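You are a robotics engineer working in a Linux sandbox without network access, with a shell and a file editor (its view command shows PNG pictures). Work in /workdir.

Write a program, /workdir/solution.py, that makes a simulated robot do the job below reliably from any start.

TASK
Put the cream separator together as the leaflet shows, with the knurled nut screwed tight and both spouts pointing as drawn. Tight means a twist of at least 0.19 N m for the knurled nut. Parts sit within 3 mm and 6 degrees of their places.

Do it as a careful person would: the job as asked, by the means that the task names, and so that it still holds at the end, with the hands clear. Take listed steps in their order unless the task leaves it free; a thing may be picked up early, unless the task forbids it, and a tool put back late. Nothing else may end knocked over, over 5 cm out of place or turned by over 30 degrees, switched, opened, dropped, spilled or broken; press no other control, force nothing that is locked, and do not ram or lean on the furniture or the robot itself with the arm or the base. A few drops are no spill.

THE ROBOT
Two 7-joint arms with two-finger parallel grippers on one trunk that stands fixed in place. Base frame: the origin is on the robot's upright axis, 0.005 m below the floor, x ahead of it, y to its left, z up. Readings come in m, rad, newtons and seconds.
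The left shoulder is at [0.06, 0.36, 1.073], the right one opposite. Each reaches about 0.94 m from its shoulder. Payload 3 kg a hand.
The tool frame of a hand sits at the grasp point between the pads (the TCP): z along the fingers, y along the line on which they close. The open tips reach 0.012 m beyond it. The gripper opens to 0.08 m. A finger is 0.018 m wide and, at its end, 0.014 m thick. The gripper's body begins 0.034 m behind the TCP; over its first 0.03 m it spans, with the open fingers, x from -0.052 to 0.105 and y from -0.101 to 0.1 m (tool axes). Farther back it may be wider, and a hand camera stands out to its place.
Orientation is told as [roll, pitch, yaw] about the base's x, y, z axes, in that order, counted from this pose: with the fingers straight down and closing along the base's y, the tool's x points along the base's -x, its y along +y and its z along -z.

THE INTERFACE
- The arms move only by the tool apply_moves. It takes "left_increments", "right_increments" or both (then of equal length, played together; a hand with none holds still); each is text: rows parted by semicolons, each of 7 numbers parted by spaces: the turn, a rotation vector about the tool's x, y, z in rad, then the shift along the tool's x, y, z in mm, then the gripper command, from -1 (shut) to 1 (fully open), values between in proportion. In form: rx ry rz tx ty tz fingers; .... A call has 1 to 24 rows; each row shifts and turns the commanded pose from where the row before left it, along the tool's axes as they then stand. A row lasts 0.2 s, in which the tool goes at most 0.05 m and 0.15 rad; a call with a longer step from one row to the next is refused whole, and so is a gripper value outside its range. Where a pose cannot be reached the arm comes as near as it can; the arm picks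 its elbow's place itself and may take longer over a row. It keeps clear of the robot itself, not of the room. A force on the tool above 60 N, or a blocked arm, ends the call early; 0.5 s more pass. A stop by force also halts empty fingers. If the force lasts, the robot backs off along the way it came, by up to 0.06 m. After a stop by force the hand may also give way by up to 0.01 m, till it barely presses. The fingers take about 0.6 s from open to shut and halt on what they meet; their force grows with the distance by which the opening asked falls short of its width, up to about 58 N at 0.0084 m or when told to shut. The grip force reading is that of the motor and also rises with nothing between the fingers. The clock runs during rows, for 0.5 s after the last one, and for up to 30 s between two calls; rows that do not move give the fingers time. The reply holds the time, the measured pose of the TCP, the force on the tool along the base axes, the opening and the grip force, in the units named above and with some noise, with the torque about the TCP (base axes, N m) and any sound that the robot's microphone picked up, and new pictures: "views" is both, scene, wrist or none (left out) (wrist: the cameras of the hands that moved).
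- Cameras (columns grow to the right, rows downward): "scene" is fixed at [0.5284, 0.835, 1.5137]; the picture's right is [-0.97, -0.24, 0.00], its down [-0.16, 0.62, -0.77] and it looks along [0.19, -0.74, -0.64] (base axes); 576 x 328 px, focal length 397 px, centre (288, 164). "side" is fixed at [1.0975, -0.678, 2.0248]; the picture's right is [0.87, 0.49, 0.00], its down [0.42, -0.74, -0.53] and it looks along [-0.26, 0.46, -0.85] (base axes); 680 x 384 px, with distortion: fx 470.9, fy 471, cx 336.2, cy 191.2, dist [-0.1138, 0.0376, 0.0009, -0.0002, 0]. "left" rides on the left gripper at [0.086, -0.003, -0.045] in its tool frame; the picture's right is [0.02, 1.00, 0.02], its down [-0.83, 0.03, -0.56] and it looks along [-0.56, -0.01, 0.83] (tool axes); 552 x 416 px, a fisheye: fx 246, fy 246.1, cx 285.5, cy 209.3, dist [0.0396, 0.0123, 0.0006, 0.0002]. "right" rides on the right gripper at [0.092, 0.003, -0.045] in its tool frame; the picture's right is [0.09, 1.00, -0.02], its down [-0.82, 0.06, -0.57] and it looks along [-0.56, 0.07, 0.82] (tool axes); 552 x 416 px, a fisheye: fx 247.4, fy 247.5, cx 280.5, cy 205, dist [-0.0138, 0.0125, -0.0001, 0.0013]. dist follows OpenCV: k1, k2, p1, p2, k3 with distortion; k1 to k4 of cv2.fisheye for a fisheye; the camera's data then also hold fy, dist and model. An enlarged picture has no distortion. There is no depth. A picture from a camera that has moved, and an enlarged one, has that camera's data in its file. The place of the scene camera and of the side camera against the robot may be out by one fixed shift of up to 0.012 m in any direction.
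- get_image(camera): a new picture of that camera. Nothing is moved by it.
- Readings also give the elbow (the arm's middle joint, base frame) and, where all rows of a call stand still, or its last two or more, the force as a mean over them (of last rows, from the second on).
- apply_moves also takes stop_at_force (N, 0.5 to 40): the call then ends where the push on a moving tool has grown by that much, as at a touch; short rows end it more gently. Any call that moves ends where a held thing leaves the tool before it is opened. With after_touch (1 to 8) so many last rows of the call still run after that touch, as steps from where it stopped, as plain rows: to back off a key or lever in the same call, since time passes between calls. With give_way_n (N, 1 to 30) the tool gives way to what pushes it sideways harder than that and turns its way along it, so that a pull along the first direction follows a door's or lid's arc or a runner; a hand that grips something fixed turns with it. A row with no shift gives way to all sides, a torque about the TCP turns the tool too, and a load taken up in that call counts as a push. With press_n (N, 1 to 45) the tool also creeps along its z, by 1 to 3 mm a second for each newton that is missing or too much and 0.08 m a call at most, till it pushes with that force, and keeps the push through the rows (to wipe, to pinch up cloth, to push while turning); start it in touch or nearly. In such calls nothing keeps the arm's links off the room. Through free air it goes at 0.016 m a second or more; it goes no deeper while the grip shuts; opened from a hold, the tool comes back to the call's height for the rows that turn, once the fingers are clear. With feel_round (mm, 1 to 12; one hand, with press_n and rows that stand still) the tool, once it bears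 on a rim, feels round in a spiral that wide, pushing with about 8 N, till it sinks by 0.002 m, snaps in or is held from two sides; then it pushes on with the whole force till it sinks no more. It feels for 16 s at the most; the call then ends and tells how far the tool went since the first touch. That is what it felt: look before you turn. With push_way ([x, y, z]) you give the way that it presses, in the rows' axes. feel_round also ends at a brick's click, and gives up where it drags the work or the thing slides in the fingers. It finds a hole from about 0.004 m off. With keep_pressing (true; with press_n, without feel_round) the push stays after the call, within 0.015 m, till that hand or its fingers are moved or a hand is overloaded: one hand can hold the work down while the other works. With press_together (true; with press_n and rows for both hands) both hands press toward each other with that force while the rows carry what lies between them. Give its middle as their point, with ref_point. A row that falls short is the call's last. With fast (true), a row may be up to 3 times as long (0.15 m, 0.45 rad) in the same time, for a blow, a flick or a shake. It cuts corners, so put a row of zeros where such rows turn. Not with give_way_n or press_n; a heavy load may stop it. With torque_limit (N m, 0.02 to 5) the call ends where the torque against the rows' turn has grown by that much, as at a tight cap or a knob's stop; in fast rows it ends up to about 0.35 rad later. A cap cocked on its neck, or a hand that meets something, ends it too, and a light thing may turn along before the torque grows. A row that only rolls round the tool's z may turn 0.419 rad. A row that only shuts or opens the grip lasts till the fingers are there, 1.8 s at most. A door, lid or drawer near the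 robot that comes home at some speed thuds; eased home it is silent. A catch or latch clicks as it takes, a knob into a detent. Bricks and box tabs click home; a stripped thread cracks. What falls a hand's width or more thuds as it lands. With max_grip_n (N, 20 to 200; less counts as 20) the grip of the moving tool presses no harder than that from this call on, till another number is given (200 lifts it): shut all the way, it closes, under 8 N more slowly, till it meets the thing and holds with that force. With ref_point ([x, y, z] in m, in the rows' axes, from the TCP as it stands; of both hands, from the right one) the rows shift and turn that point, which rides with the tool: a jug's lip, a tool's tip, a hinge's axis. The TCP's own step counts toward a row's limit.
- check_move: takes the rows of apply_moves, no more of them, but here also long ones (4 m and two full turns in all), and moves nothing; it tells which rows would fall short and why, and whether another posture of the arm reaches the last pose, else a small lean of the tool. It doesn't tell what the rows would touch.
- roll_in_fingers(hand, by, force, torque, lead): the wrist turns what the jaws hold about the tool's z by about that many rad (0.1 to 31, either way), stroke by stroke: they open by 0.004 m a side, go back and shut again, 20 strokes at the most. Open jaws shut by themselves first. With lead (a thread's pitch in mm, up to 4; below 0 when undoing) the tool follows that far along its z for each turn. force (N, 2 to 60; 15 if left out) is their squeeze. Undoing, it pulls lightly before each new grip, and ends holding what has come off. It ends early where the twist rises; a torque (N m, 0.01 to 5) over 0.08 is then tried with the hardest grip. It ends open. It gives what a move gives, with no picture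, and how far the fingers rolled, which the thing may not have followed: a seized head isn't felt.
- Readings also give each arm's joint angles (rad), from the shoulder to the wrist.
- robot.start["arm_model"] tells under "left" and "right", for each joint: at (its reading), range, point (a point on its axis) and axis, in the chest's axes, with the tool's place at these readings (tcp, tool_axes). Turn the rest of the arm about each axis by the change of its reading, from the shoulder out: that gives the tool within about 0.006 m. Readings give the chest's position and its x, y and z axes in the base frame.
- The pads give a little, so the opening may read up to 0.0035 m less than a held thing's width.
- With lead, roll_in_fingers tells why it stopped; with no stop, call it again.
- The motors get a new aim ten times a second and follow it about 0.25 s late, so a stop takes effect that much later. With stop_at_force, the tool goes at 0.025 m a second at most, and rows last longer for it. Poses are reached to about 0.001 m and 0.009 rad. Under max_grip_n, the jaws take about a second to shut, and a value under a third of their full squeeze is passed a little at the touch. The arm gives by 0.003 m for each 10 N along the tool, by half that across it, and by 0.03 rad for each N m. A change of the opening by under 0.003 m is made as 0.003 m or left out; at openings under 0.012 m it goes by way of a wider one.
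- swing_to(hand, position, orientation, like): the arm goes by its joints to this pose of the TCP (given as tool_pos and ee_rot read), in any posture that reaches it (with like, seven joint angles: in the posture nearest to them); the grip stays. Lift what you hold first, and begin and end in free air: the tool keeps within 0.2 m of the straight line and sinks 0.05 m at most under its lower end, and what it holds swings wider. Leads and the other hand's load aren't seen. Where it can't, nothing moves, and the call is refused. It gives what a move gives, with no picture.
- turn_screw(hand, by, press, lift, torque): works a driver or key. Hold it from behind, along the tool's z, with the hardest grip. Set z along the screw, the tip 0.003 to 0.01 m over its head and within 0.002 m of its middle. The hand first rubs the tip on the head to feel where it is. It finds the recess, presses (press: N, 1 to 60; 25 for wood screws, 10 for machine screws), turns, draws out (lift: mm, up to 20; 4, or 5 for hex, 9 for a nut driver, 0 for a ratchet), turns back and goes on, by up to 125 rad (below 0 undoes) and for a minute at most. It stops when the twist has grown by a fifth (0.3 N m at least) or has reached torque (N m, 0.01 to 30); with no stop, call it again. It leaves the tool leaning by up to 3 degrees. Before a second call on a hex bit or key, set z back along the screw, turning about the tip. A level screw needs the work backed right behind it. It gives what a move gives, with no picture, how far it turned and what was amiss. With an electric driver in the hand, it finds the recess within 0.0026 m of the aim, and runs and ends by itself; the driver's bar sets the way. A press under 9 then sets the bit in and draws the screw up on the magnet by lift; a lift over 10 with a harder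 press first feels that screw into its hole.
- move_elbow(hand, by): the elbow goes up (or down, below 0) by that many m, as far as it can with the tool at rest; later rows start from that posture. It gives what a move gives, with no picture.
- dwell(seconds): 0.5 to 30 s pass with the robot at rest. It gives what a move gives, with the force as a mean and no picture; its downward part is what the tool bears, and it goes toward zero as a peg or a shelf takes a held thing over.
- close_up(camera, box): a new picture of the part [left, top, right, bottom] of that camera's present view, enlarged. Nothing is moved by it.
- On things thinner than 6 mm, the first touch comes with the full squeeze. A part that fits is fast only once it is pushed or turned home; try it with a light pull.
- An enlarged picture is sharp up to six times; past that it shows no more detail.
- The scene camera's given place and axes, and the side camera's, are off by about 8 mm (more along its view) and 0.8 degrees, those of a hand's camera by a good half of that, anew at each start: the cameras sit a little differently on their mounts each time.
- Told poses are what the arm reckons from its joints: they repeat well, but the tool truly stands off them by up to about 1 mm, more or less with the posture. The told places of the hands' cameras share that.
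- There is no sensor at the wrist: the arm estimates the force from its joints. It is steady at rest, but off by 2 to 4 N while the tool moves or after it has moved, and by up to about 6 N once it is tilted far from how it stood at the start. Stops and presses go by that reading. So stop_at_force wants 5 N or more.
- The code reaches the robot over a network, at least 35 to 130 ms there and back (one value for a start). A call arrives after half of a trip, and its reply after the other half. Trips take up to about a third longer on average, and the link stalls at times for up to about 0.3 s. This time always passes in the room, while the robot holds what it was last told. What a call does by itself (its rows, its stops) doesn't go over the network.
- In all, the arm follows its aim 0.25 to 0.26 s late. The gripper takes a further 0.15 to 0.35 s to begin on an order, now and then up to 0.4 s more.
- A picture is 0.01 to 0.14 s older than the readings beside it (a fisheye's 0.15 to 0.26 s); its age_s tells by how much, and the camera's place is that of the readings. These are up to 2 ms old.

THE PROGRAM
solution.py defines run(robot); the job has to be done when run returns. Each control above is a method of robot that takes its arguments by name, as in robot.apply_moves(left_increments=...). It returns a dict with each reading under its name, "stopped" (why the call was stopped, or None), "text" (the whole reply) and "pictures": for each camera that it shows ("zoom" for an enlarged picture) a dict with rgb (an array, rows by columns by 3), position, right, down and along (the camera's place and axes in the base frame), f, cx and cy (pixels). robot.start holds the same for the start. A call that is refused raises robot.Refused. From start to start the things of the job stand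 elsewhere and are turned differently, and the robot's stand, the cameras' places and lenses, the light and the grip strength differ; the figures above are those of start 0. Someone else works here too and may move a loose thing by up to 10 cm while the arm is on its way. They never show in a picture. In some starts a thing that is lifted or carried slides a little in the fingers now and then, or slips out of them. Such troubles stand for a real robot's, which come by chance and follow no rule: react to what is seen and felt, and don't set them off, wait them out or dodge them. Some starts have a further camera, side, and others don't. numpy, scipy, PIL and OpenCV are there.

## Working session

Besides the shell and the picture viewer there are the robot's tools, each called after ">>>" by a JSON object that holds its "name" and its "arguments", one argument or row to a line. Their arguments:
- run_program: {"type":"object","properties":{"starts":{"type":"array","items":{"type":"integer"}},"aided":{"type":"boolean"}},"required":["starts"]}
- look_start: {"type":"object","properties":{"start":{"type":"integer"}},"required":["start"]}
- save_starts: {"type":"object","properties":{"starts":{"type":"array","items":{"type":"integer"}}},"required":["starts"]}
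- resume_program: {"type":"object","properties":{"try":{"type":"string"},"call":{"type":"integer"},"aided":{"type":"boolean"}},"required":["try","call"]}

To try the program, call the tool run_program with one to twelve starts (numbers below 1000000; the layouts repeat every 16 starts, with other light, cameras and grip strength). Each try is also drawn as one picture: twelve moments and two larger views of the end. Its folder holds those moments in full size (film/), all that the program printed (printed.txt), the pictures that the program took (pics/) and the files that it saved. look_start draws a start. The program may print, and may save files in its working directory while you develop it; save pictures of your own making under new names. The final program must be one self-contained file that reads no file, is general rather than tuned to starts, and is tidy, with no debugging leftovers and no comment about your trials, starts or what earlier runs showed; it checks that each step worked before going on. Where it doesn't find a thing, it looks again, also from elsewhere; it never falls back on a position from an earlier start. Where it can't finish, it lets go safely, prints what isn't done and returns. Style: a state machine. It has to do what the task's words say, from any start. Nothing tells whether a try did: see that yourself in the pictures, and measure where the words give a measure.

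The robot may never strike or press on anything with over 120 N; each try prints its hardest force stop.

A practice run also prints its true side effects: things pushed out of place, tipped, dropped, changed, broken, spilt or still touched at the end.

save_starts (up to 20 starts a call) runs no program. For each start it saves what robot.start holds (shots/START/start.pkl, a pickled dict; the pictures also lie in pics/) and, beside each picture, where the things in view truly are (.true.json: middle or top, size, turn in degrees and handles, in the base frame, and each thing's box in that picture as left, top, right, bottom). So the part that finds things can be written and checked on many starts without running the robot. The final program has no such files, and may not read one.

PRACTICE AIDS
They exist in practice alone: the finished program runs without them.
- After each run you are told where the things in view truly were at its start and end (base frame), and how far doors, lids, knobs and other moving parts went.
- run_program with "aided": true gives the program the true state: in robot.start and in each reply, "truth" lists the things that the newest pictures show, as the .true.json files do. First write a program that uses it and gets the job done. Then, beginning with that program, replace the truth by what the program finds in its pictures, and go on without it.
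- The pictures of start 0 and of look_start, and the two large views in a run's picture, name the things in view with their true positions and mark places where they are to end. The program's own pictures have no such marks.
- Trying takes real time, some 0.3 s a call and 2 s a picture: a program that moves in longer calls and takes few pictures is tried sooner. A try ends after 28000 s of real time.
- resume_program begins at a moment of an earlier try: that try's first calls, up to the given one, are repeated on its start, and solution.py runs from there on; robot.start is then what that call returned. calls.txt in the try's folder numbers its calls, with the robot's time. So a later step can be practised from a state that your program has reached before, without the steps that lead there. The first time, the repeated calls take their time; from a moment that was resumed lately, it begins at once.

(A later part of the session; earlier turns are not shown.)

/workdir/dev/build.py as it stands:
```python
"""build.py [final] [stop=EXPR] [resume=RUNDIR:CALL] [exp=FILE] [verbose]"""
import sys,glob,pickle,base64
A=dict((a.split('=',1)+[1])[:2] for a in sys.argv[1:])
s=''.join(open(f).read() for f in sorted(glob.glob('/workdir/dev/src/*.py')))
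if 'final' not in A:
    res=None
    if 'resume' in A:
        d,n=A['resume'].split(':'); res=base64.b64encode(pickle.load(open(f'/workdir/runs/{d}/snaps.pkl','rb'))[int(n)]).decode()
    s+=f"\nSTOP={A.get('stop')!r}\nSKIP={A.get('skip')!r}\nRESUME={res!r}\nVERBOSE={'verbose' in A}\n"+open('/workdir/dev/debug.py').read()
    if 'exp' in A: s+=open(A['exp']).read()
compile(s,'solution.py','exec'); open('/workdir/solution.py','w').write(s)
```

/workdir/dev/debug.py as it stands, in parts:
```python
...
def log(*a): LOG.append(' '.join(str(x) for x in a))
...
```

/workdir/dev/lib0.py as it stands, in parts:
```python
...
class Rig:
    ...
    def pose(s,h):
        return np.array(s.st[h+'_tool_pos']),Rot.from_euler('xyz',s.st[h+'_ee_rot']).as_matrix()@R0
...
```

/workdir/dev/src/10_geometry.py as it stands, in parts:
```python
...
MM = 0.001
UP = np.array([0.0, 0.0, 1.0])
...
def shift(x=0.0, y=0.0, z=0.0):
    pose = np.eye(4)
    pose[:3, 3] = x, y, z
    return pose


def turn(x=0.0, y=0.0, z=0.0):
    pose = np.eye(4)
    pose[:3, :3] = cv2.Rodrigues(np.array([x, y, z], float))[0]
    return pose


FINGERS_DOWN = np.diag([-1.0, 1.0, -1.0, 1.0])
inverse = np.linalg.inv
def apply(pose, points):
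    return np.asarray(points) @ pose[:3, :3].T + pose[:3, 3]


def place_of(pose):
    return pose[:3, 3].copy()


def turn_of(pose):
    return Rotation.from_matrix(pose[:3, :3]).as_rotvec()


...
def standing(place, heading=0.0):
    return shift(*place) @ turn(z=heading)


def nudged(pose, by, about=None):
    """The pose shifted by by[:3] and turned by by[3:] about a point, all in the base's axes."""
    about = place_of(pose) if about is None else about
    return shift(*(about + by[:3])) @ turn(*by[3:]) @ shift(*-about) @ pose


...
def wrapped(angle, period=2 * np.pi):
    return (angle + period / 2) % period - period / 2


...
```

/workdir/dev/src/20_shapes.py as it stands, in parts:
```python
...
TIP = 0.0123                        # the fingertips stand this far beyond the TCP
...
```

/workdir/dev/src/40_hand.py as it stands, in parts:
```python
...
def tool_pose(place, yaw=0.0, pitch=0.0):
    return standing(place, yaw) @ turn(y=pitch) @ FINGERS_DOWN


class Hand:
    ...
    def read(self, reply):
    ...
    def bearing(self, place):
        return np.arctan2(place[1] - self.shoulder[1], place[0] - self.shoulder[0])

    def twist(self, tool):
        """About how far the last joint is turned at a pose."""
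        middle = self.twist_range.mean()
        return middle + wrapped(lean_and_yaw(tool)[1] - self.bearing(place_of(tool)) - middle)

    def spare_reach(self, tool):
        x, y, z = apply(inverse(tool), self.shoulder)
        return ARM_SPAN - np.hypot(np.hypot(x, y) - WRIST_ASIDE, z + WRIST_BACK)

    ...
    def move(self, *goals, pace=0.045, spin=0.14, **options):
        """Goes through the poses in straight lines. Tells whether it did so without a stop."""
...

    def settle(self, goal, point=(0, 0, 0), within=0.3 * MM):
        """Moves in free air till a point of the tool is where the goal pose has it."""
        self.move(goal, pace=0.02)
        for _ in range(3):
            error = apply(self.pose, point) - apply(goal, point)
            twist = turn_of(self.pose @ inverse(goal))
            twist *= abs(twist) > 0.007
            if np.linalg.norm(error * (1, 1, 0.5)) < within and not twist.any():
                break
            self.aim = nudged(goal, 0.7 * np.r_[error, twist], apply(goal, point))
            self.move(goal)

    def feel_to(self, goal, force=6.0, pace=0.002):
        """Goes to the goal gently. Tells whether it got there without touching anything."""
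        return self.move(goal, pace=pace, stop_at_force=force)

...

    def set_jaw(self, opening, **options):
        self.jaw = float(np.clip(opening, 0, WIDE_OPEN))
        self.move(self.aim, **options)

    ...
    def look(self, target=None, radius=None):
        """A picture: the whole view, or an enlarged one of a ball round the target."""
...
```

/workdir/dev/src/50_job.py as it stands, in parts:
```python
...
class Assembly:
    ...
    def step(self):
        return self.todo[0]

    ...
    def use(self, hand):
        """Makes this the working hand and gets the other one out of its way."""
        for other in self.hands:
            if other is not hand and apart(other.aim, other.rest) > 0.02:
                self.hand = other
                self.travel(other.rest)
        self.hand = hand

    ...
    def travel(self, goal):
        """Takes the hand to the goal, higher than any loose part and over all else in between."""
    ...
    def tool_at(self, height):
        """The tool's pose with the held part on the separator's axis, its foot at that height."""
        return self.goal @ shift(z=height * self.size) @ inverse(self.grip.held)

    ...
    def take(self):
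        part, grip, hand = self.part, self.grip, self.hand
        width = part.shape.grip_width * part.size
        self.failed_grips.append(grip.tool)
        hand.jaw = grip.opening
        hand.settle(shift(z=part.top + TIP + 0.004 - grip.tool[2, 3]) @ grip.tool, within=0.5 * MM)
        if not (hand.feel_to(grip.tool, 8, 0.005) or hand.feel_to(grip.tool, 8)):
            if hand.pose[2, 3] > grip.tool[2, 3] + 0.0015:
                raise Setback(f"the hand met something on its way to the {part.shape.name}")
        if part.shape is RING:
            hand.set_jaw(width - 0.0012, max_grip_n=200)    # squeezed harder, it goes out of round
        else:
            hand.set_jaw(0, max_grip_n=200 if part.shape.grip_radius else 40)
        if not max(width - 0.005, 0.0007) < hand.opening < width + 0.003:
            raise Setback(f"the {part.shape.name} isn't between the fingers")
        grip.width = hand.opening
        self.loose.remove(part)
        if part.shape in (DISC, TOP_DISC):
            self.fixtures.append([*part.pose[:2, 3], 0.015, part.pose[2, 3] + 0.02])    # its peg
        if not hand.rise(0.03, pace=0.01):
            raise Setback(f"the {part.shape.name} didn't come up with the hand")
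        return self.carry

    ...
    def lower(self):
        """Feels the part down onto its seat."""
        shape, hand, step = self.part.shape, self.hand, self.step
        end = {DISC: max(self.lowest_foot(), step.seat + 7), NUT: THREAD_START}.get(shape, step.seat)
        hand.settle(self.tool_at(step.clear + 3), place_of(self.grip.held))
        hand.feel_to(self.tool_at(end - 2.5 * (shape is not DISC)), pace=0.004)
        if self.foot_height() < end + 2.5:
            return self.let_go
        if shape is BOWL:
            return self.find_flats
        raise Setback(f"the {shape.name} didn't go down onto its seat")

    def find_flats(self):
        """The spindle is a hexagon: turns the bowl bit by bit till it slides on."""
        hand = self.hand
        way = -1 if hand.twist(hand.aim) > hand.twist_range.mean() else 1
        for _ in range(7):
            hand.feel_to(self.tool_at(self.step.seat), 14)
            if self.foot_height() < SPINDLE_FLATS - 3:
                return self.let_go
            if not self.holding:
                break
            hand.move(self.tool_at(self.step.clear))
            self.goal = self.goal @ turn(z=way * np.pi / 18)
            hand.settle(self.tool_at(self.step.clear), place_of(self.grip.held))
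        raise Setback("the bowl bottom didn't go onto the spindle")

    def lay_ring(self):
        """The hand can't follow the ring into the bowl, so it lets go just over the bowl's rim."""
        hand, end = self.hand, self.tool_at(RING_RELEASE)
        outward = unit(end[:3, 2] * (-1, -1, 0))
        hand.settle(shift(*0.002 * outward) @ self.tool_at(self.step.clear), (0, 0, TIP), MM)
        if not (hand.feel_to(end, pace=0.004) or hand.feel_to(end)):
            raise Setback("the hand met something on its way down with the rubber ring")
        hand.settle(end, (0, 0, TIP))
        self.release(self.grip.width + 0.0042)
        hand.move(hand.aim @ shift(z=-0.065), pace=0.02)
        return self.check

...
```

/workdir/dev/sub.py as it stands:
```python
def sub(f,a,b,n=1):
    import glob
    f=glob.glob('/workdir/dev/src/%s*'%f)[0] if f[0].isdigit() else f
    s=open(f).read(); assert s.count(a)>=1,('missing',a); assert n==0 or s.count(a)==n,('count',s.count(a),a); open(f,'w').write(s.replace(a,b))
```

```bash
cd /workdir/dev && cut -c1-190 /workdir/runs/028*/log.txt | tr -s ' '
```

```text
 #102 {'max_grip_n': 200} [ 682.8 -196.6 868.3] F [5.6, -3.1, -3.4] Tz -0.15 o 0.0297 0.1 
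BOWL open ([0.679, -0.191, 0.85], 2, -161.0) [ 0.7 -4.3 0.9] [ 3.1 -3.2 8.9]
 #104 {'stop_at_force': 30} [ 683.1 -196.6 868.2] F [-0.9, -5.8, 15.3] Tz -0.09 o 0.0301 0.0 
BOWL down ([0.679, -0.191, 0.85], 2, -161.0) [ 0.5 -4.6 1. ] [0.1 0.9 7. ]
 #106 {'stop_at_force': 30} [ 682.9 -196.4 868.3] F [4.9, -4.0, -1.8] Tz -0.13 o 0.0297 0.2 
BOWL up ([0.679, -0.191, 0.85], 2, -161.0) [ 0.5 -4.3 0.9] [ 3.1 -1.2 9. ]
 #108 {'torque_limit': 1.5} [ 685.7 -196. 868.7] F [-0.7, 2.4, -2.0] Tz -0.12 o 0.0307 0.0 stopped in row 5 (right hand): the torque grew by the amount asked; the commanded pose is n
BOWL pitch0.15 ([0.681, -0.19, 0.85], 3, -162.0) [-1.8 -5.9 0.5] [ 6.5 52.5 29.8]
 #110 {'torque_limit': 1.5} [ 682.6 -198. 868.2] F [1.0, 0.9, 0.8] Tz -0.09 o 0.0306 0.0 stopped in row 6 (right hand): the torque grew by the amount asked; the commanded pose is now
BOWL pitch-0.15 ([0.679, -0.192, 0.85], 3, -162.0) [ 1.8 -5.2 1. ] [ 3.7 -27.5 28.5]
 #112 {'torque_limit': 1.5} [ 682.3 -196.9 868.5] F [9.2, 1.5, -3.4] Tz -0.25 o 0.0298 0.0 
BOWL pitch0.00 ([0.679, -0.191, 0.85], 3, -161.0) [ 1.3 -4.2 0.7] [ 5.3 -17.3 16.7]
 #114 {'stop_at_force': 25} [ 681.8 -197.1 868.6] F [24.4, 10.5, -7.4] Tz -0.66 o 0.0294 0.1 
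BOWL x6 ([0.679, -0.191, 0.85], 3, -162.0) [ 1.8 -4. 0.6] [ 7.6 -24.4 26.6]
 #116 {'stop_at_force': 25} [ 683. -196.6 868.6] F [-1.8, -6.1, 0.6] Tz -0.12 o 0.0301 0.1 
BOWL x-6 ([0.679, -0.191, 0.85], 2, -161.0) [ 0.5 -4.5 0.6] [ 2.1 -3.2 9.9]
 #118 {'stop_at_force': 25} [ 682.5 -196.9 868.7] F [11.3, 2.4, -3.3] Tz -0.33 o 0.0297 0.0 
BOWL x0 ([0.679, -0.191, 0.85], 3, -161.0) [ 1.1 -4.3 0.5] [ 3.2 -15.2 11.7]
 #120 {'stop_at_force': 35} [ 680.6 -195.9 868.6] F [29.0, -9.2, -6.7] Tz -0.78 o 0.0271 0.0 
BOWL pull ([0.678, -0.191, 0.85], 4, -163.0) [ 1.8 -2.3 0.6] [ 7.9 -24.6 37.6]
```

```bash
cd /workdir/dev && cat > x4.py <<'EOF'
def experiment(job, spy):
    T={t['name']:t for t in spy.truth}; s=T['drying board']['size'][0]/.3*MM; job.size=s; job.table=T['drying board']['foot_top_z'][0]
    job.fixtures=[[0.7,0,1,job.table+0.1]]
    C=np.array(T['bowl bottom']['centre']); hand=min(job.hands,key=lambda h:np.linalg.norm(h.shoulder-C)); job.use(hand)
    rng=np.random.default_rng(int(C[0]*1e4))
    def tool(C,yaw,lean): return standing((C[0],C[1],job.table+44*s),yaw)@shift(z=TIP*np.cos(lean)+0.008*abs(np.sin(lean)))@turn(y=-lean)@FINGERS_DOWN
    y0=hand.bearing(C); op=20*s+0.016; hand.jaw=op
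    def bowl():
        hand.look(C,0.03)
        t=[t for t in spy.last if t['name']=='bowl bottom'][0]
        return np.array(t['centre']),t['yaw']
    job.travel(shift(z=0.06)@tool(C,y0,0)); C,by=bowl(); hand.move(tool(C,y0,0),pace=0.01)
    for k in range(130):
        lean=0.15 if k<70 else 0
        rel=22.5+rng.choice([-1,1])*rng.uniform(2,6)
        yaw=y0+wrapped(np.radians(by+rel)-y0,np.pi/4); x=rng.uniform(-1,1); hand.move(tool(C,yaw,lean)@shift(x*MM))
        hand.set_jaw(0)
        o=hand.opening
        hand.set_jaw(op); st=hand.reply['stopped']
        C2,by2=bowl(); off=apply(inverse(hand.pose),C2)
        stuck=abs(off[1])>0.003
        log('ROW',k,lean,'rel %.0f %.0f'%(rel,(np.degrees(yaw)-by2)%45),'o %.1f'%(o/s),'off %.1f %.1f'%(off[0]*1e3,off[1]*1e3),'STUCK' if stuck else '','STOP' if st else '')
        by=by2; C=C2
        if stuck: break
EOF
python3 build.py exp=x4.py
```

```text
(no output)
```

>>> {"name": "run_program", "arguments": {
  "starts": [3,5,14,4],
  "aided": true
}}

```text
start 3: the program ran to its end; ended at 335 s after 324 calls; force stops 0; side effects: sep bowl is still touched; picture: runs/029_start3/film.png
truly, at the start (base frame, m): bowl bottom middle [0.808, -0.12, 0.783], turned -103.0 degrees; rubber ring middle [0.656, -0.249, 0.768]; cone disc middle [0.596, -0.171, 0.773], turned 55.0 degrees; cone disc middle [0.587, -0.242, 0.773], turned -154.0 degrees; cone disc middle [0.577, -0.313, 0.773], turned -177.0 degrees; cone disc middle [0.567, -0.384, 0.773], turned 41.0 degrees; top disc middle [0.664, -0.18, 0.78], turned -149.0 degrees; bowl hood middle [0.677, 0.063, 0.771], turned -52.0 degrees; milk spout middle [0.624, 0.255, 0.772], turned -74.0 degrees; cream spout middle [0.818, -0.274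, 0.765], turned 73.0 degrees; float chamber middle [0.804, 0.166, 0.77], turned -70.0 degrees; float middle [0.583, 0.092, 0.762], turned -98.0 degrees; milk tank middle [0.82, 0.363, 0.785], turned -99.0 degrees; tap plug middle [0.649, -0.378, 0.796], turned -48.0 degrees; knurled nut middle [0.666, -0.307, 0.763], turned -131.0 degrees; drying board middle [0.616, -0.282, 0.765], turned -98.0 degrees
truly, at the end (base frame, m): bowl bottom middle [0.809, -0.088, 0.787], turned -81.0 degrees; rubber ring middle [0.656, -0.249, 0.768]; cone disc middle [0.596, -0.171, 0.773], turned 55.0 degrees; cone disc middle [0.587, -0.242, 0.773], turned -154.0 degrees; cone disc middle [0.577, -0.313, 0.773], turned -177.0 degrees; cone disc middle [0.567, -0.384, 0.773], turned 41.0 degrees; top disc middle [0.664, -0.18, 0.78], turned -149.0 degrees; bowl hood middle [0.677, 0.063, 0.771], turned -52.0 degrees; milk spout middle [0.624, 0.255, 0.772], turned -74.0 degrees; cream spout middle [0.818, -0.274, 0.765], turned 73.0 degrees; float chamber middle [0.804, 0.166, 0.77], turned -70.0 degrees; float middle [0.583, 0.092, 0.762], turned -98.0 degrees; milk tank middle [0.82, 0.363, 0.785], turned -99.0 degrees; tap plug middle [0.649, -0.378, 0.796], turned -48.0 degrees; knurled nut middle [0.666, -0.307, 0.763], turned -131.0 degrees; drying board middle [0.616, -0.282, 0.765], turned -98.0 degrees
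done 0, real 341 s

start 5: the program ran to its end; ended at 72 s after 68 calls; force stops 0; side effects: none; picture: runs/029_start5/film.png
truly, at the start (base frame, m): bowl bottom middle [0.751, -0.285, 0.783], turned -137.0 degrees; rubber ring middle [0.551, -0.433, 0.768]; cone disc middle [0.496, -0.358, 0.774], turned -102.0 degrees; cone disc middle [0.489, -0.427, 0.774], turned -109.0 degrees; cone disc middle [0.482, -0.496, 0.774], turned -102.0 degrees; cone disc middle [0.475, -0.565, 0.774], turned 77.0 degrees; top disc middle [0.562, -0.364, 0.78], turned -168.0 degrees; bowl hood middle [0.592, -0.056, 0.772], turned -100.0 degrees; milk spout middle [0.66, 0.17, 0.773], turned -125.0 degrees; cream spout middle [0.781, -0.479, 0.766], turned 54.0 degrees; float chamber middle [0.844, 0.001, 0.77], turned -124.0 degrees; float middle [0.695, -0.008, 0.763], turned -90.0 degrees; milk tank middle [0.843, 0.18, 0.785], turned -91.0 degrees; tap plug middle [0.568, -0.562, 0.796], turned 147.0 degrees; knurled nut middle [0.54, -0.514, 0.764], turned -92.0 degrees; drying board middle [0.519, -0.465, 0.766], turned -96.0 degrees
truly, at the end (base frame, m): bowl bottom middle [0.743, -0.262, 0.783], turned -145.0 degrees; rubber ring middle [0.551, -0.433, 0.768]; cone disc middle [0.496, -0.358, 0.774], turned -102.0 degrees; cone disc middle [0.489, -0.427, 0.774], turned -109.0 degrees; cone disc middle [0.482, -0.496, 0.774], turned -102.0 degrees; cone disc middle [0.475, -0.565, 0.774], turned 77.0 degrees; top disc middle [0.562, -0.364, 0.78], turned -168.0 degrees; bowl hood middle [0.592, -0.056, 0.772], turned -100.0 degrees; milk spout middle [0.66, 0.17, 0.773], turned -125.0 degrees; cream spout middle [0.781, -0.479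, 0.766], turned 54.0 degrees; float chamber middle [0.844, 0.001, 0.77], turned -124.0 degrees; float middle [0.695, -0.008, 0.763], turned -90.0 degrees; milk tank middle [0.843, 0.18, 0.785], turned -91.0 degrees; tap plug middle [0.568, -0.562, 0.796], turned 147.0 degrees; knurled nut middle [0.54, -0.514, 0.764], turned -92.0 degrees; leaflet middle [0.996, -0.111, 0.877], turned -103.0 degrees
done 0, real 72 s

start 14: the program ran to its end; ended at 483 s after 524 calls; force stops 0; side effects: none; picture: runs/029_start14/film.png
truly, at the start (base frame, m): bowl bottom middle [0.584, -0.136, 0.772], turned -142.0 degrees; rubber ring middle [0.621, -0.382, 0.755]; cone disc middle [0.563, -0.295, 0.762], turned -126.0 degrees; cone disc middle [0.551, -0.369, 0.762], turned 32.0 degrees; cone disc middle [0.54, -0.444, 0.762], turned -80.0 degrees; cone disc middle [0.528, -0.518, 0.762], turned 141.0 degrees; top disc middle [0.635, -0.306, 0.769], turned 31.0 degrees; bowl hood middle [0.8, -0.329, 0.76], turned -111.0 degrees; milk spout middle [0.645, 0.164, 0.761], turned -100.0 degrees; cream spout middle [0.806, -0.485, 0.753], turned 110.0 degrees; float chamber middle [0.808, 0.004, 0.758], turned -70.0 degrees; float middle [0.603, 0.002, 0.75], turned -121.0 degrees; milk tank middle [0.837, 0.159, 0.774], turned -124.0 degrees; tap plug middle [0.599, -0.529, 0.786], turned -161.0 degrees; knurled nut middle [0.62, -0.448, 0.751], turned -67.0 degrees; drying board middle [0.581, -0.412, 0.753], turned -99.0 degrees
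truly, at the end (base frame, m): bowl bottom middle [0.58, -0.109, 0.772], turned -149.0 degrees; rubber ring middle [0.621, -0.382, 0.755]; cone disc middle [0.563, -0.295, 0.762], turned -126.0 degrees; cone disc middle [0.551, -0.369, 0.762], turned 32.0 degrees; cone disc middle [0.54, -0.444, 0.762], turned -80.0 degrees; cone disc middle [0.528, -0.518, 0.762], turned 141.0 degrees; top disc middle [0.635, -0.306, 0.769], turned 31.0 degrees; bowl hood middle [0.8, -0.329, 0.76], turned -111.0 degrees; milk spout middle [0.645, 0.164, 0.761], turned -100.0 degrees; cream spout middle [0.806, -0.485, 0.753], turned 110.0 degrees; float chamber middle [0.808, 0.004, 0.758], turned -70.0 degrees; float middle [0.603, 0.002, 0.75], turned -121.0 degrees; milk tank middle [0.837, 0.159, 0.774], turned -124.0 degrees; tap plug middle [0.599, -0.529, 0.786], turned -161.0 degrees; knurled nut middle [0.62, -0.448, 0.751], turned -67.0 degrees; drying board middle [0.581, -0.412, 0.753], turned -99.0 degrees
done 0, real 482 s

start 4: the program ran to its end; ended at 14 s after 8 calls; force stops 0; side effects: none; picture: runs/029_start4/film.png
truly, at the start (base frame, m): bowl bottom middle [0.802, -0.149, 0.766], turned -74.0 degrees; rubber ring middle [0.659, -0.235, 0.751]; cone disc middle [0.592, -0.162, 0.756], turned -86.0 degrees; cone disc middle [0.59, -0.233, 0.756], turned 134.0 degrees; cone disc middle [0.589, -0.305, 0.756], turned 61.0 degrees; cone disc middle [0.587, -0.376, 0.756], turned 67.0 degrees; top disc middle [0.661, -0.164, 0.763], turned -118.0 degrees; bowl hood middle [0.596, -0.041, 0.754], turned -68.0 degrees; milk spout middle [0.864, -0.318, 0.755], turned -55.0 degrees; cream spout middle [0.645, 0.304, 0.748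], turned 57.0 degrees; float chamber middle [0.786, 0.108, 0.753], turned -65.0 degrees; float middle [0.67, 0.102, 0.745], turned -91.0 degrees; milk tank middle [0.783, 0.289, 0.768], turned -94.0 degrees; tap plug middle [0.659, -0.359, 0.779], turned 159.0 degrees; knurled nut middle [0.647, -0.301, 0.746], turned -72.0 degrees; drying board middle [0.624, -0.27, 0.748], turned -91.0 degrees
truly, at the end (base frame, m): bowl bottom middle [0.806, -0.155, 0.766], turned -75.0 degrees; rubber ring middle [0.659, -0.235, 0.751]; cone disc middle [0.592, -0.162, 0.756], turned -86.0 degrees; cone disc middle [0.59, -0.233, 0.756], turned 134.0 degrees; cone disc middle [0.589, -0.305, 0.756], turned 61.0 degrees; cone disc middle [0.587, -0.376, 0.756], turned 67.0 degrees; top disc middle [0.661, -0.164, 0.763], turned -118.0 degrees; bowl hood middle [0.596, -0.041, 0.754], turned -68.0 degrees; milk spout middle [0.864, -0.318, 0.755], turned -55.0 degrees; cream spout middle [0.645, 0.304, 0.748], turned 57.0 degrees; float chamber middle [0.786, 0.108, 0.753], turned -65.0 degrees; float middle [0.67, 0.102, 0.745], turned -91.0 degrees; milk tank middle [0.783, 0.289, 0.768], turned -94.0 degrees; tap plug middle [0.659, -0.359, 0.779], turned 159.0 degrees; knurled nut middle [0.647, -0.301, 0.746], turned -72.0 degrees; drying board middle [0.624, -0.27, 0.748], turned -91.0 degrees
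done 0, real 12 s
```

```bash
cd /workdir/runs; for d in 029*; do echo $d $(grep -c ROW $d/log.txt); grep -E 'STUCK|WAS|STOP|Error' $d/log.txt | head -14; done
```

```text
029_start14 130
029_start3 80
ROW 79 0 rel 25 27 o 18.7 off 0.6 5.4 STUCK 
029_start4 1
ROW 0 0.15 rel 17 18 o 19.1 off 3.4 -6.9 STUCK 
029_start5 16
ROW 15 0.15 rel 28 29 o 19.2 off 4.5 8.2 STUCK 
```

```bash
cd /workdir/dev && python3 - <<'EOF'
from sub import sub
sub('x4.py',"hand.set_jaw(0)\n","hand.set_jaw(20*s+0.0015); hand.set_jaw(20*s-0.003); hand.set_jaw(20*s-0.0062)\n")
sub('x4.py',"lean=0.15 if k<70 else 0","lean=0.15*(k%2)")
sub('x4.py',"by=by2; C=C2","by=by2; C=C2\n        if k==0: C0=C.copy()\n        C=C+np.clip(C0-C,-0.0007,0.0007)")
EOF
python3 build.py exp=x4.py
```

```text
(no output)
```

>>> {"name": "run_program", "arguments": {
  "starts": [3,5,4],
  "aided": true
}}

```text
start 3: the program ran to its end; ended at 19 s after 10 calls; force stops 0; side effects: sep bowl is still touched; picture: runs/030_start3/film.png
truly, at the start (base frame, m): bowl bottom middle [0.808, -0.12, 0.783], turned -103.0 degrees; rubber ring middle [0.656, -0.249, 0.768]; cone disc middle [0.596, -0.171, 0.773], turned 55.0 degrees; cone disc middle [0.587, -0.242, 0.773], turned -154.0 degrees; cone disc middle [0.577, -0.313, 0.773], turned -177.0 degrees; cone disc middle [0.567, -0.384, 0.773], turned 41.0 degrees; top disc middle [0.664, -0.18, 0.78], turned -149.0 degrees; bowl hood middle [0.677, 0.063, 0.771], turned -52.0 degrees; milk spout middle [0.624, 0.255, 0.772], turned -74.0 degrees; cream spout middle [0.818, -0.274, 0.765], turned 73.0 degrees; float chamber middle [0.804, 0.166, 0.77], turned -70.0 degrees; float middle [0.583, 0.092, 0.762], turned -98.0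 degrees; milk tank middle [0.82, 0.363, 0.785], turned -99.0 degrees; tap plug middle [0.649, -0.378, 0.796], turned -48.0 degrees; knurled nut middle [0.666, -0.307, 0.763], turned -131.0 degrees; drying board middle [0.616, -0.282, 0.765], turned -98.0 degrees
truly, at the end (base frame, m): bowl bottom middle [0.809, -0.128, 0.783], turned -103.0 degrees; rubber ring middle [0.656, -0.249, 0.768]; cone disc middle [0.596, -0.171, 0.773], turned 55.0 degrees; cone disc middle [0.587, -0.242, 0.773], turned -154.0 degrees; cone disc middle [0.577, -0.313, 0.773], turned -177.0 degrees; cone disc middle [0.567, -0.384, 0.773], turned 41.0 degrees; top disc middle [0.664, -0.18, 0.78], turned -149.0 degrees; bowl hood middle [0.677, 0.063, 0.771], turned -52.0 degrees; milk spout middle [0.624, 0.255, 0.772], turned -74.0 degrees; cream spout middle [0.818, -0.274, 0.765], turned 73.0 degrees; float chamber middle [0.804, 0.166, 0.77], turned -70.0 degrees; float middle [0.583, 0.092, 0.762], turned -98.0 degrees; milk tank middle [0.82, 0.363, 0.785], turned -99.0 degrees; tap plug middle [0.649, -0.378, 0.796], turned -48.0 degrees; knurled nut middle [0.666, -0.307, 0.763], turned -131.0 degrees; drying board middle [0.616, -0.282, 0.765], turned -98.0 degrees
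done 0, real 16 s

start 5: the program ran to its end; ended at 44 s after 34 calls; force stops 0; side effects: sep bowl is still touched; picture: runs/030_start5/film.png
truly, at the start (base frame, m): bowl bottom middle [0.751, -0.285, 0.783], turned -137.0 degrees; rubber ring middle [0.551, -0.433, 0.768]; cone disc middle [0.496, -0.358, 0.774], turned -102.0 degrees; cone disc middle [0.489, -0.427, 0.774], turned -109.0 degrees; cone disc middle [0.482, -0.496, 0.774], turned -102.0 degrees; cone disc middle [0.475, -0.565, 0.774], turned 77.0 degrees; top disc middle [0.562, -0.364, 0.78], turned -168.0 degrees; bowl hood middle [0.592, -0.056, 0.772], turned -100.0 degrees; milk spout middle [0.66, 0.17, 0.773], turned -125.0 degrees; cream spout middle [0.781, -0.479, 0.766], turned 54.0 degrees; float chamber middle [0.844, 0.001, 0.77], turned -124.0 degrees; float middle [0.695, -0.008, 0.763], turned -90.0 degrees; milk tank middle [0.843, 0.18, 0.785], turned -91.0 degrees; tap plug middle [0.568, -0.562, 0.796], turned 147.0 degrees; knurled nut middle [0.54, -0.514, 0.764], turned -92.0 degrees; drying board middle [0.519, -0.465, 0.766], turned -96.0 degrees
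truly, at the end (base frame, m): bowl bottom middle [0.746, -0.275, 0.784], turned -135.0 degrees; rubber ring middle [0.551, -0.433, 0.768]; cone disc middle [0.496, -0.358, 0.774], turned -102.0 degrees; cone disc middle [0.489, -0.427, 0.774], turned -109.0 degrees; cone disc middle [0.482, -0.496, 0.774], turned -102.0 degrees; cone disc middle [0.475, -0.565, 0.774], turned 77.0 degrees; top disc middle [0.562, -0.364, 0.78], turned -168.0 degrees; bowl hood middle [0.592, -0.056, 0.772], turned -100.0 degrees; milk spout middle [0.66, 0.17, 0.773], turned -125.0 degrees; cream spout middle [0.781, -0.479, 0.766], turned 54.0 degrees; float chamber middle [0.844, 0.001, 0.77], turned -124.0 degrees; float middle [0.695, -0.008, 0.763], turned -90.0 degrees; milk tank middle [0.843, 0.18, 0.785], turned -91.0 degrees; tap plug middle [0.568, -0.562, 0.796], turned 147.0 degrees; knurled nut middle [0.54, -0.514, 0.764], turned -92.0 degrees; leaflet middle [0.996, -0.111, 0.877], turned -103.0 degrees
done 0, real 40 s

start 4: the program ran to its end; ended at 15 s after 10 calls; force stops 0; side effects: none; picture: runs/030_start4/film.png
truly, at the start (base frame, m): bowl bottom middle [0.802, -0.149, 0.766], turned -74.0 degrees; rubber ring middle [0.659, -0.235, 0.751]; cone disc middle [0.592, -0.162, 0.756], turned -86.0 degrees; cone disc middle [0.59, -0.233, 0.756], turned 134.0 degrees; cone disc middle [0.589, -0.305, 0.756], turned 61.0 degrees; cone disc middle [0.587, -0.376, 0.756], turned 67.0 degrees; top disc middle [0.661, -0.164, 0.763], turned -118.0 degrees; bowl hood middle [0.596, -0.041, 0.754], turned -68.0 degrees; milk spout middle [0.864, -0.318, 0.755], turned -55.0 degrees; cream spout middle [0.645, 0.304, 0.748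], turned 57.0 degrees; float chamber middle [0.786, 0.108, 0.753], turned -65.0 degrees; float middle [0.67, 0.102, 0.745], turned -91.0 degrees; milk tank middle [0.783, 0.289, 0.768], turned -94.0 degrees; tap plug middle [0.659, -0.359, 0.779], turned 159.0 degrees; knurled nut middle [0.647, -0.301, 0.746], turned -72.0 degrees; drying board middle [0.624, -0.27, 0.748], turned -91.0 degrees
truly, at the end (base frame, m): bowl bottom middle [0.902, -0.149, 0.766], turned -75.0 degrees; rubber ring middle [0.659, -0.235, 0.751]; cone disc middle [0.592, -0.162, 0.756], turned -86.0 degrees; cone disc middle [0.59, -0.233, 0.756], turned 134.0 degrees; cone disc middle [0.589, -0.305, 0.756], turned 61.0 degrees; cone disc middle [0.587, -0.376, 0.756], turned 67.0 degrees; top disc middle [0.661, -0.164, 0.763], turned -118.0 degrees; bowl hood middle [0.596, -0.041, 0.754], turned -68.0 degrees; milk spout middle [0.864, -0.318, 0.755], turned -55.0 degrees; cream spout middle [0.645, 0.304, 0.748], turned 57.0 degrees; float chamber middle [0.786, 0.108, 0.753], turned -65.0 degrees; float middle [0.67, 0.102, 0.745], turned -91.0 degrees; milk tank middle [0.783, 0.289, 0.768], turned -94.0 degrees; tap plug middle [0.659, -0.359, 0.779], turned 159.0 degrees; knurled nut middle [0.647, -0.301, 0.746], turned -72.0 degrees; drying board middle [0.624, -0.27, 0.748], turned -91.0 degrees
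done 0, real 12 s
```

```bash
cd /workdir/runs; for d in 030*; do echo $d $(grep -c ROW $d/log.txt); grep -E 'STUCK|WAS|STOP|Error' $d/log.txt | head -14; done
```

```text
030_start3 1
ROW 0 0.0 rel 18 18 o 18.9 off -0.7 -8.6 STUCK 
030_start4 1
ROW 0 0.0 rel 17 17 o 13.1 off -61.1 -16.7 STUCK 
030_start5 5
ROW 4 0.0 rel 28 28 o 18.7 off -1.1 8.6 STUCK 
```

```bash
cd /workdir/dev && cat > x4.py <<'EOF'
def experiment(job, spy):
    rng=np.random.default_rng(1); job.fixtures=[[0.7,0,1,0.86]]
    def settleB(hand,goal,back):
        n=0
        for n in range(4):
            run_up=shift(*back)@goal
            hand.move(run_up,run_up,goal,pace=0.02)
            error=place_of(hand.pose)-place_of(goal); twist=turn_of(hand.pose@inverse(goal)); twist*=abs(twist)>0.007
            if np.linalg.norm(error*(1,1,0.5))<0.25*MM and not twist.any(): break
            if n<3: hand.aim=nudged(goal,np.r_[error,twist])
        return n+1
    for hand in job.hands:
        job.use(hand)
        for k in range(5):
            p=np.array([rng.uniform(.65,.78),rng.uniform(-.2,.05) if hand.side=='right' else rng.uniform(-.05,.1),1.0])
            for mode in 'ABC':
                goal=tool_pose(p,hand.bearing(p)+rng.uniform(-1.5,1.5)); b=hand.bearing(p)
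                job.travel(shift(0.05,-0.1)@goal); job.travel(shift(z=0.022)@goal)
                n0=spy.n
                if mode=='A': hand.settle(goal)
                else: settleB(hand,goal,apply(turn(z=b),(0,0.004,0.004) if mode=='B' else (0,0.003,0.012)))
                e=lambda z:np.round(apply(turn(z=-b),place_of(hand.pose)-place_of(goal))[:2]*1e3,1)
                row=[spy.n-n0,e(0)]
                for z in (5,20,45,60): hand.feel_to(shift(z=-z*MM)@goal,pace=0.004); row.append(e(z))
                log('ROW',hand.side,mode,'%.2f'%hand.spare_reach(goal),*row)
EOF
python3 build.py exp=x4.py
```

```text
(no output)
```

>>> {"name": "run_program", "arguments": {
  "starts": [0],
  "aided": true
}}

```text
start 0: the program ran to its end; ended at 236 s after 152 calls; force stops 0; side effects: none; picture: runs/031_start0/film.png
truly, at the start (base frame, m): bowl bottom middle [0.596, 0.047, 0.782], turned -91.0 degrees; rubber ring middle [0.678, -0.29, 0.766]; cone disc middle [0.615, -0.208, 0.772], turned -163.0 degrees; cone disc middle [0.607, -0.282, 0.772], turned -16.0 degrees; cone disc middle [0.599, -0.357, 0.772], turned -140.0 degrees; cone disc middle [0.591, -0.431, 0.772], turned -45.0 degrees; top disc middle [0.686, -0.216, 0.778], turned -99.0 degrees; bowl hood middle [0.84, -0.152, 0.77], turned -92.0 degrees; milk spout middle [0.634, 0.315, 0.771], turned -94.0 degrees; cream spout middle [0.887, -0.294, 0.763], turned 75.0 degrees; float chamber middle [0.856, 0.061, 0.768], turned -142.0 degrees; float middle [0.578, 0.174, 0.76], turned -109.0 degrees; milk tank middle [0.849, 0.412, 0.784], turned -86.0 degrees; tap plug middle [0.648, -0.453, 0.796], turned -130.0 degrees; knurled nut middle [0.677, -0.378, 0.761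], turned 103.0 degrees; drying board middle [0.639, -0.323, 0.763], turned -96.0 degrees
truly, at the end (base frame, m): bowl bottom middle [0.596, 0.047, 0.782], turned -91.0 degrees; rubber ring middle [0.678, -0.29, 0.766]; cone disc middle [0.615, -0.208, 0.772], turned -163.0 degrees; cone disc middle [0.607, -0.282, 0.772], turned -16.0 degrees; cone disc middle [0.599, -0.357, 0.772], turned -140.0 degrees; cone disc middle [0.591, -0.431, 0.772], turned -45.0 degrees; top disc middle [0.686, -0.216, 0.778], turned -99.0 degrees; bowl hood middle [0.84, -0.152, 0.77], turned -92.0 degrees; milk spout middle [0.634, 0.315, 0.771], turned -94.0 degrees; cream spout middle [0.887, -0.294, 0.763], turned 75.0 degrees; float chamber middle [0.856, 0.061, 0.768], turned -142.0 degrees; float middle [0.578, 0.174, 0.76], turned -109.0 degrees; milk tank middle [0.849, 0.412, 0.784], turned -86.0 degrees; tap plug middle [0.648, -0.453, 0.796], turned -130.0 degrees; knurled nut middle [0.677, -0.378, 0.761], turned 103.0 degrees; leaflet middle [1.069, 0.094, 0.868], turned -94.0 degrees
Traceback (most recent call last):
  File "solution.py", line 1652, in run
    if 'experiment' in globals(): CUR['state'] = 'exp'; experiment(job, spy)
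                                                        ~~~~~~~~~~^^^^^^^^^^
  File "solution.py", line 1677, in experiment
    job.travel(shift(0.05,-0.1)@goal); job.travel(shift(z=0.022)@goal)
    ~~~~~~~~~~^^^^^^^^^^^^^^^^^^^^^^^
  File "solution.py", line 1030, in travel
    raise Setback(f"the {hand.side} arm was stopped on its way")
<run_path>.Setback: the left arm was stopped on its way

done 0, real 135 s
```

```bash
cd /workdir/runs; grep -E 'ROW|Error' 031*/log.txt | sort -s -k3,3
```

```text
ROW right A 0.02 4 [ 0.5 -0.9] [ 0.4 -0.8] [ 0.5 -0.7] [ 0.5 -0.3] [ 0.4 -0.1]
ROW right A 0.05 4 [-0.4  0.4] [-0.7  0.6] [-0.5 -0.2] [-0.5  0.2] [-0.9 -0.1]
ROW right A 0.04 4 [-0.9  0.4] [-0.3  0.5] [-0.7  0.5] [-0.8  0.2] [-0.7 -0.2]
ROW right A 0.11 4 [-0.2 -0.9] [ 0.  -0.8] [ 0.1 -0.1] [ 0.  -0.8] [ 0.1 -0.3]
ROW right A 0.06 4 [-0.2 -0.4] [-0.5 -0.3] [-0.2 -0.2] [ 0.1 -0.5] [-0.  -0.6]
ROW right B 0.02 2 [-0.1  0.1] [-0.4  0.1] [-0.   0.2] [-0.1  0.3] [-0.2  0.2]
ROW right B 0.05 4 [-0.1 -0.5] [-0.3 -0.6] [ 0.1 -0.3] [-0.1 -0.5] [-0.1 -0.7]
ROW right B 0.04 4 [-0.2  0.3] [-0.4  0.3] [-0.4  0.3] [-0.2  0.6] [-0.4  0.3]
ROW right B 0.11 4 [-0.2  0.3] [-0.1  0.4] [0.3 0. ] [0.2 0.1] [0.3 0. ]
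ROW right B 0.06 4 [-0.5  0.6] [-0.2  0.2] [-0.2 -0.2] [0.2 0.2] [-0.2  0.5]
ROW right C 0.02 4 [0.2 0.2] [-0.   0.2] [0.2 0.3] [ 0.2 -0.1] [ 0.4 -0.2]
ROW right C 0.05 4 [ 0.1 -0.1] [0.1 0.2] [0.6 0.2] [0.3 0.2] [0.3 0.2]
ROW right C 0.04 4 [ 0.2 -0.2] [ 0.4 -0.3] [ 0.  -0.6] [ 0.2 -0.6] [ 0.4 -0.2]
ROW right C 0.11 4 [ 0.1 -0.3] [-0.1 -0.5] [ 0.6 -0.7] [ 0.2 -0.7] [0.5 0.2]
ROW right C 0.06 4 [0.  0.2] [ 0.1 -0.4] [-0.1 -0.6] [ 0.4 -0.6] [ 0.3 -0.6]
```

```bash
cd /workdir/dev && cp -r src src_v3 && python3 - <<'EOF'
from sub import sub
import re
s=open('src/40_hand.py').read()
a=s.index('    def settle('); b=s.index('    def set_jaw(')
s=s[:a]+'''    def settle(self, goal, point=(0, 0, 0), within=0.35 * MM, side=None):
        """Moves in free air till a point of the tool is where the goal pose has it.

        The joints stick in very short moves, so each try takes a run-up from above and aside.
        """
        if side is None:
            side = apply(turn(z=self.bearing(place_of(goal))), (0, 1, 0))
        run_up = shift(*0.004 * (side + UP)) @ goal
        for share in (1.0, 0.7, 0.7, 0.7, 0.0):
            self.move(run_up, run_up, goal, pace=0.02)
            error = apply(self.pose, point) - apply(goal, point)
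            twist = turn_of(self.pose @ inverse(goal))
            twist *= abs(twist) > 0.007
            if np.linalg.norm(error * (1, 1, 0.5)) < within and not twist.any():
                break
            self.aim = nudged(self.aim, share * np.r_[error, twist], apply(goal, point))

    def feel_to(self, goal, force=6.0, pace=0.004):
        """Goes to the goal gently. Tells whether it got there without touching anything."""
        return self.move(goal, pace=pace, stop_at_force=force)

    def rise(self, by):
        return self.feel_to(shift(z=by) @ self.aim, 25, 0.005)

'''+s[b:]
open('src/40_hand.py','w').write(s)
s=open('src/50_job.py').read()
s=re.sub(r'rise\((.*?), pace=0.01\d?\)',r'rise(\1)',s).replace(', pace=0.004)',')')
open('src/50_job.py','w').write(s)
sub('50',"hand.settle(end, (0, 0, TIP))","hand.settle(end, (0, 0, TIP), side=outward)")
sub('50',"(0, 0, TIP), MM)","(0, 0, TIP), MM, outward)")
sub('50',"hand.feel_to(grip.tool, 8, 0.005) or hand.feel_to(grip.tool, 8)","hand.feel_to(grip.tool, 8, 0.005) or hand.feel_to(grip.tool, 8, 0.002)")
sub('50',"hand.feel_to(end) or hand.feel_to(end)","hand.feel_to(end) or hand.feel_to(end, pace=0.002)")
sub('50',"hand.feel_to(self.tool_at(self.step.seat), 14)","hand.feel_to(self.tool_at(self.step.seat), 14, 0.002)")
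sub('50',"within=0.5 * MM","within=0.6 * MM")
EOF
grep -n "rise(\|feel_to(" src/50_job.py; python3 build.py 'skip=(RING,DISC,TOP_DISC,HOOD,NUT)'
```

```text
404:        if not (hand.feel_to(grip.tool, 8, 0.005) or hand.feel_to(grip.tool, 8, 0.002)):
417:        if not hand.rise(0.03):
467:        hand.feel_to(self.tool_at(end - 2.5 * (shape is not DISC)))
479:            hand.feel_to(self.tool_at(self.step.seat), 14, 0.002)
494:        if not (hand.feel_to(end) or hand.feel_to(end, pace=0.002)):
508:        self.hand.rise(0.05)
522:        hand.feel_to(tool, pace=0.005)
527:        hand.rise(0.04)
583:        hand.feel_to(start, pace=0.005)
585:        hand.feel_to(end, pace=0.001)
604:                hand.feel_to(shift(z=-0.003) @ tool)
606:                hand.rise(0.05)
620:        hand.rise(np.clip(self.table + 0.25 - hand.pose[2, 3], 0.0, 0.1))
```

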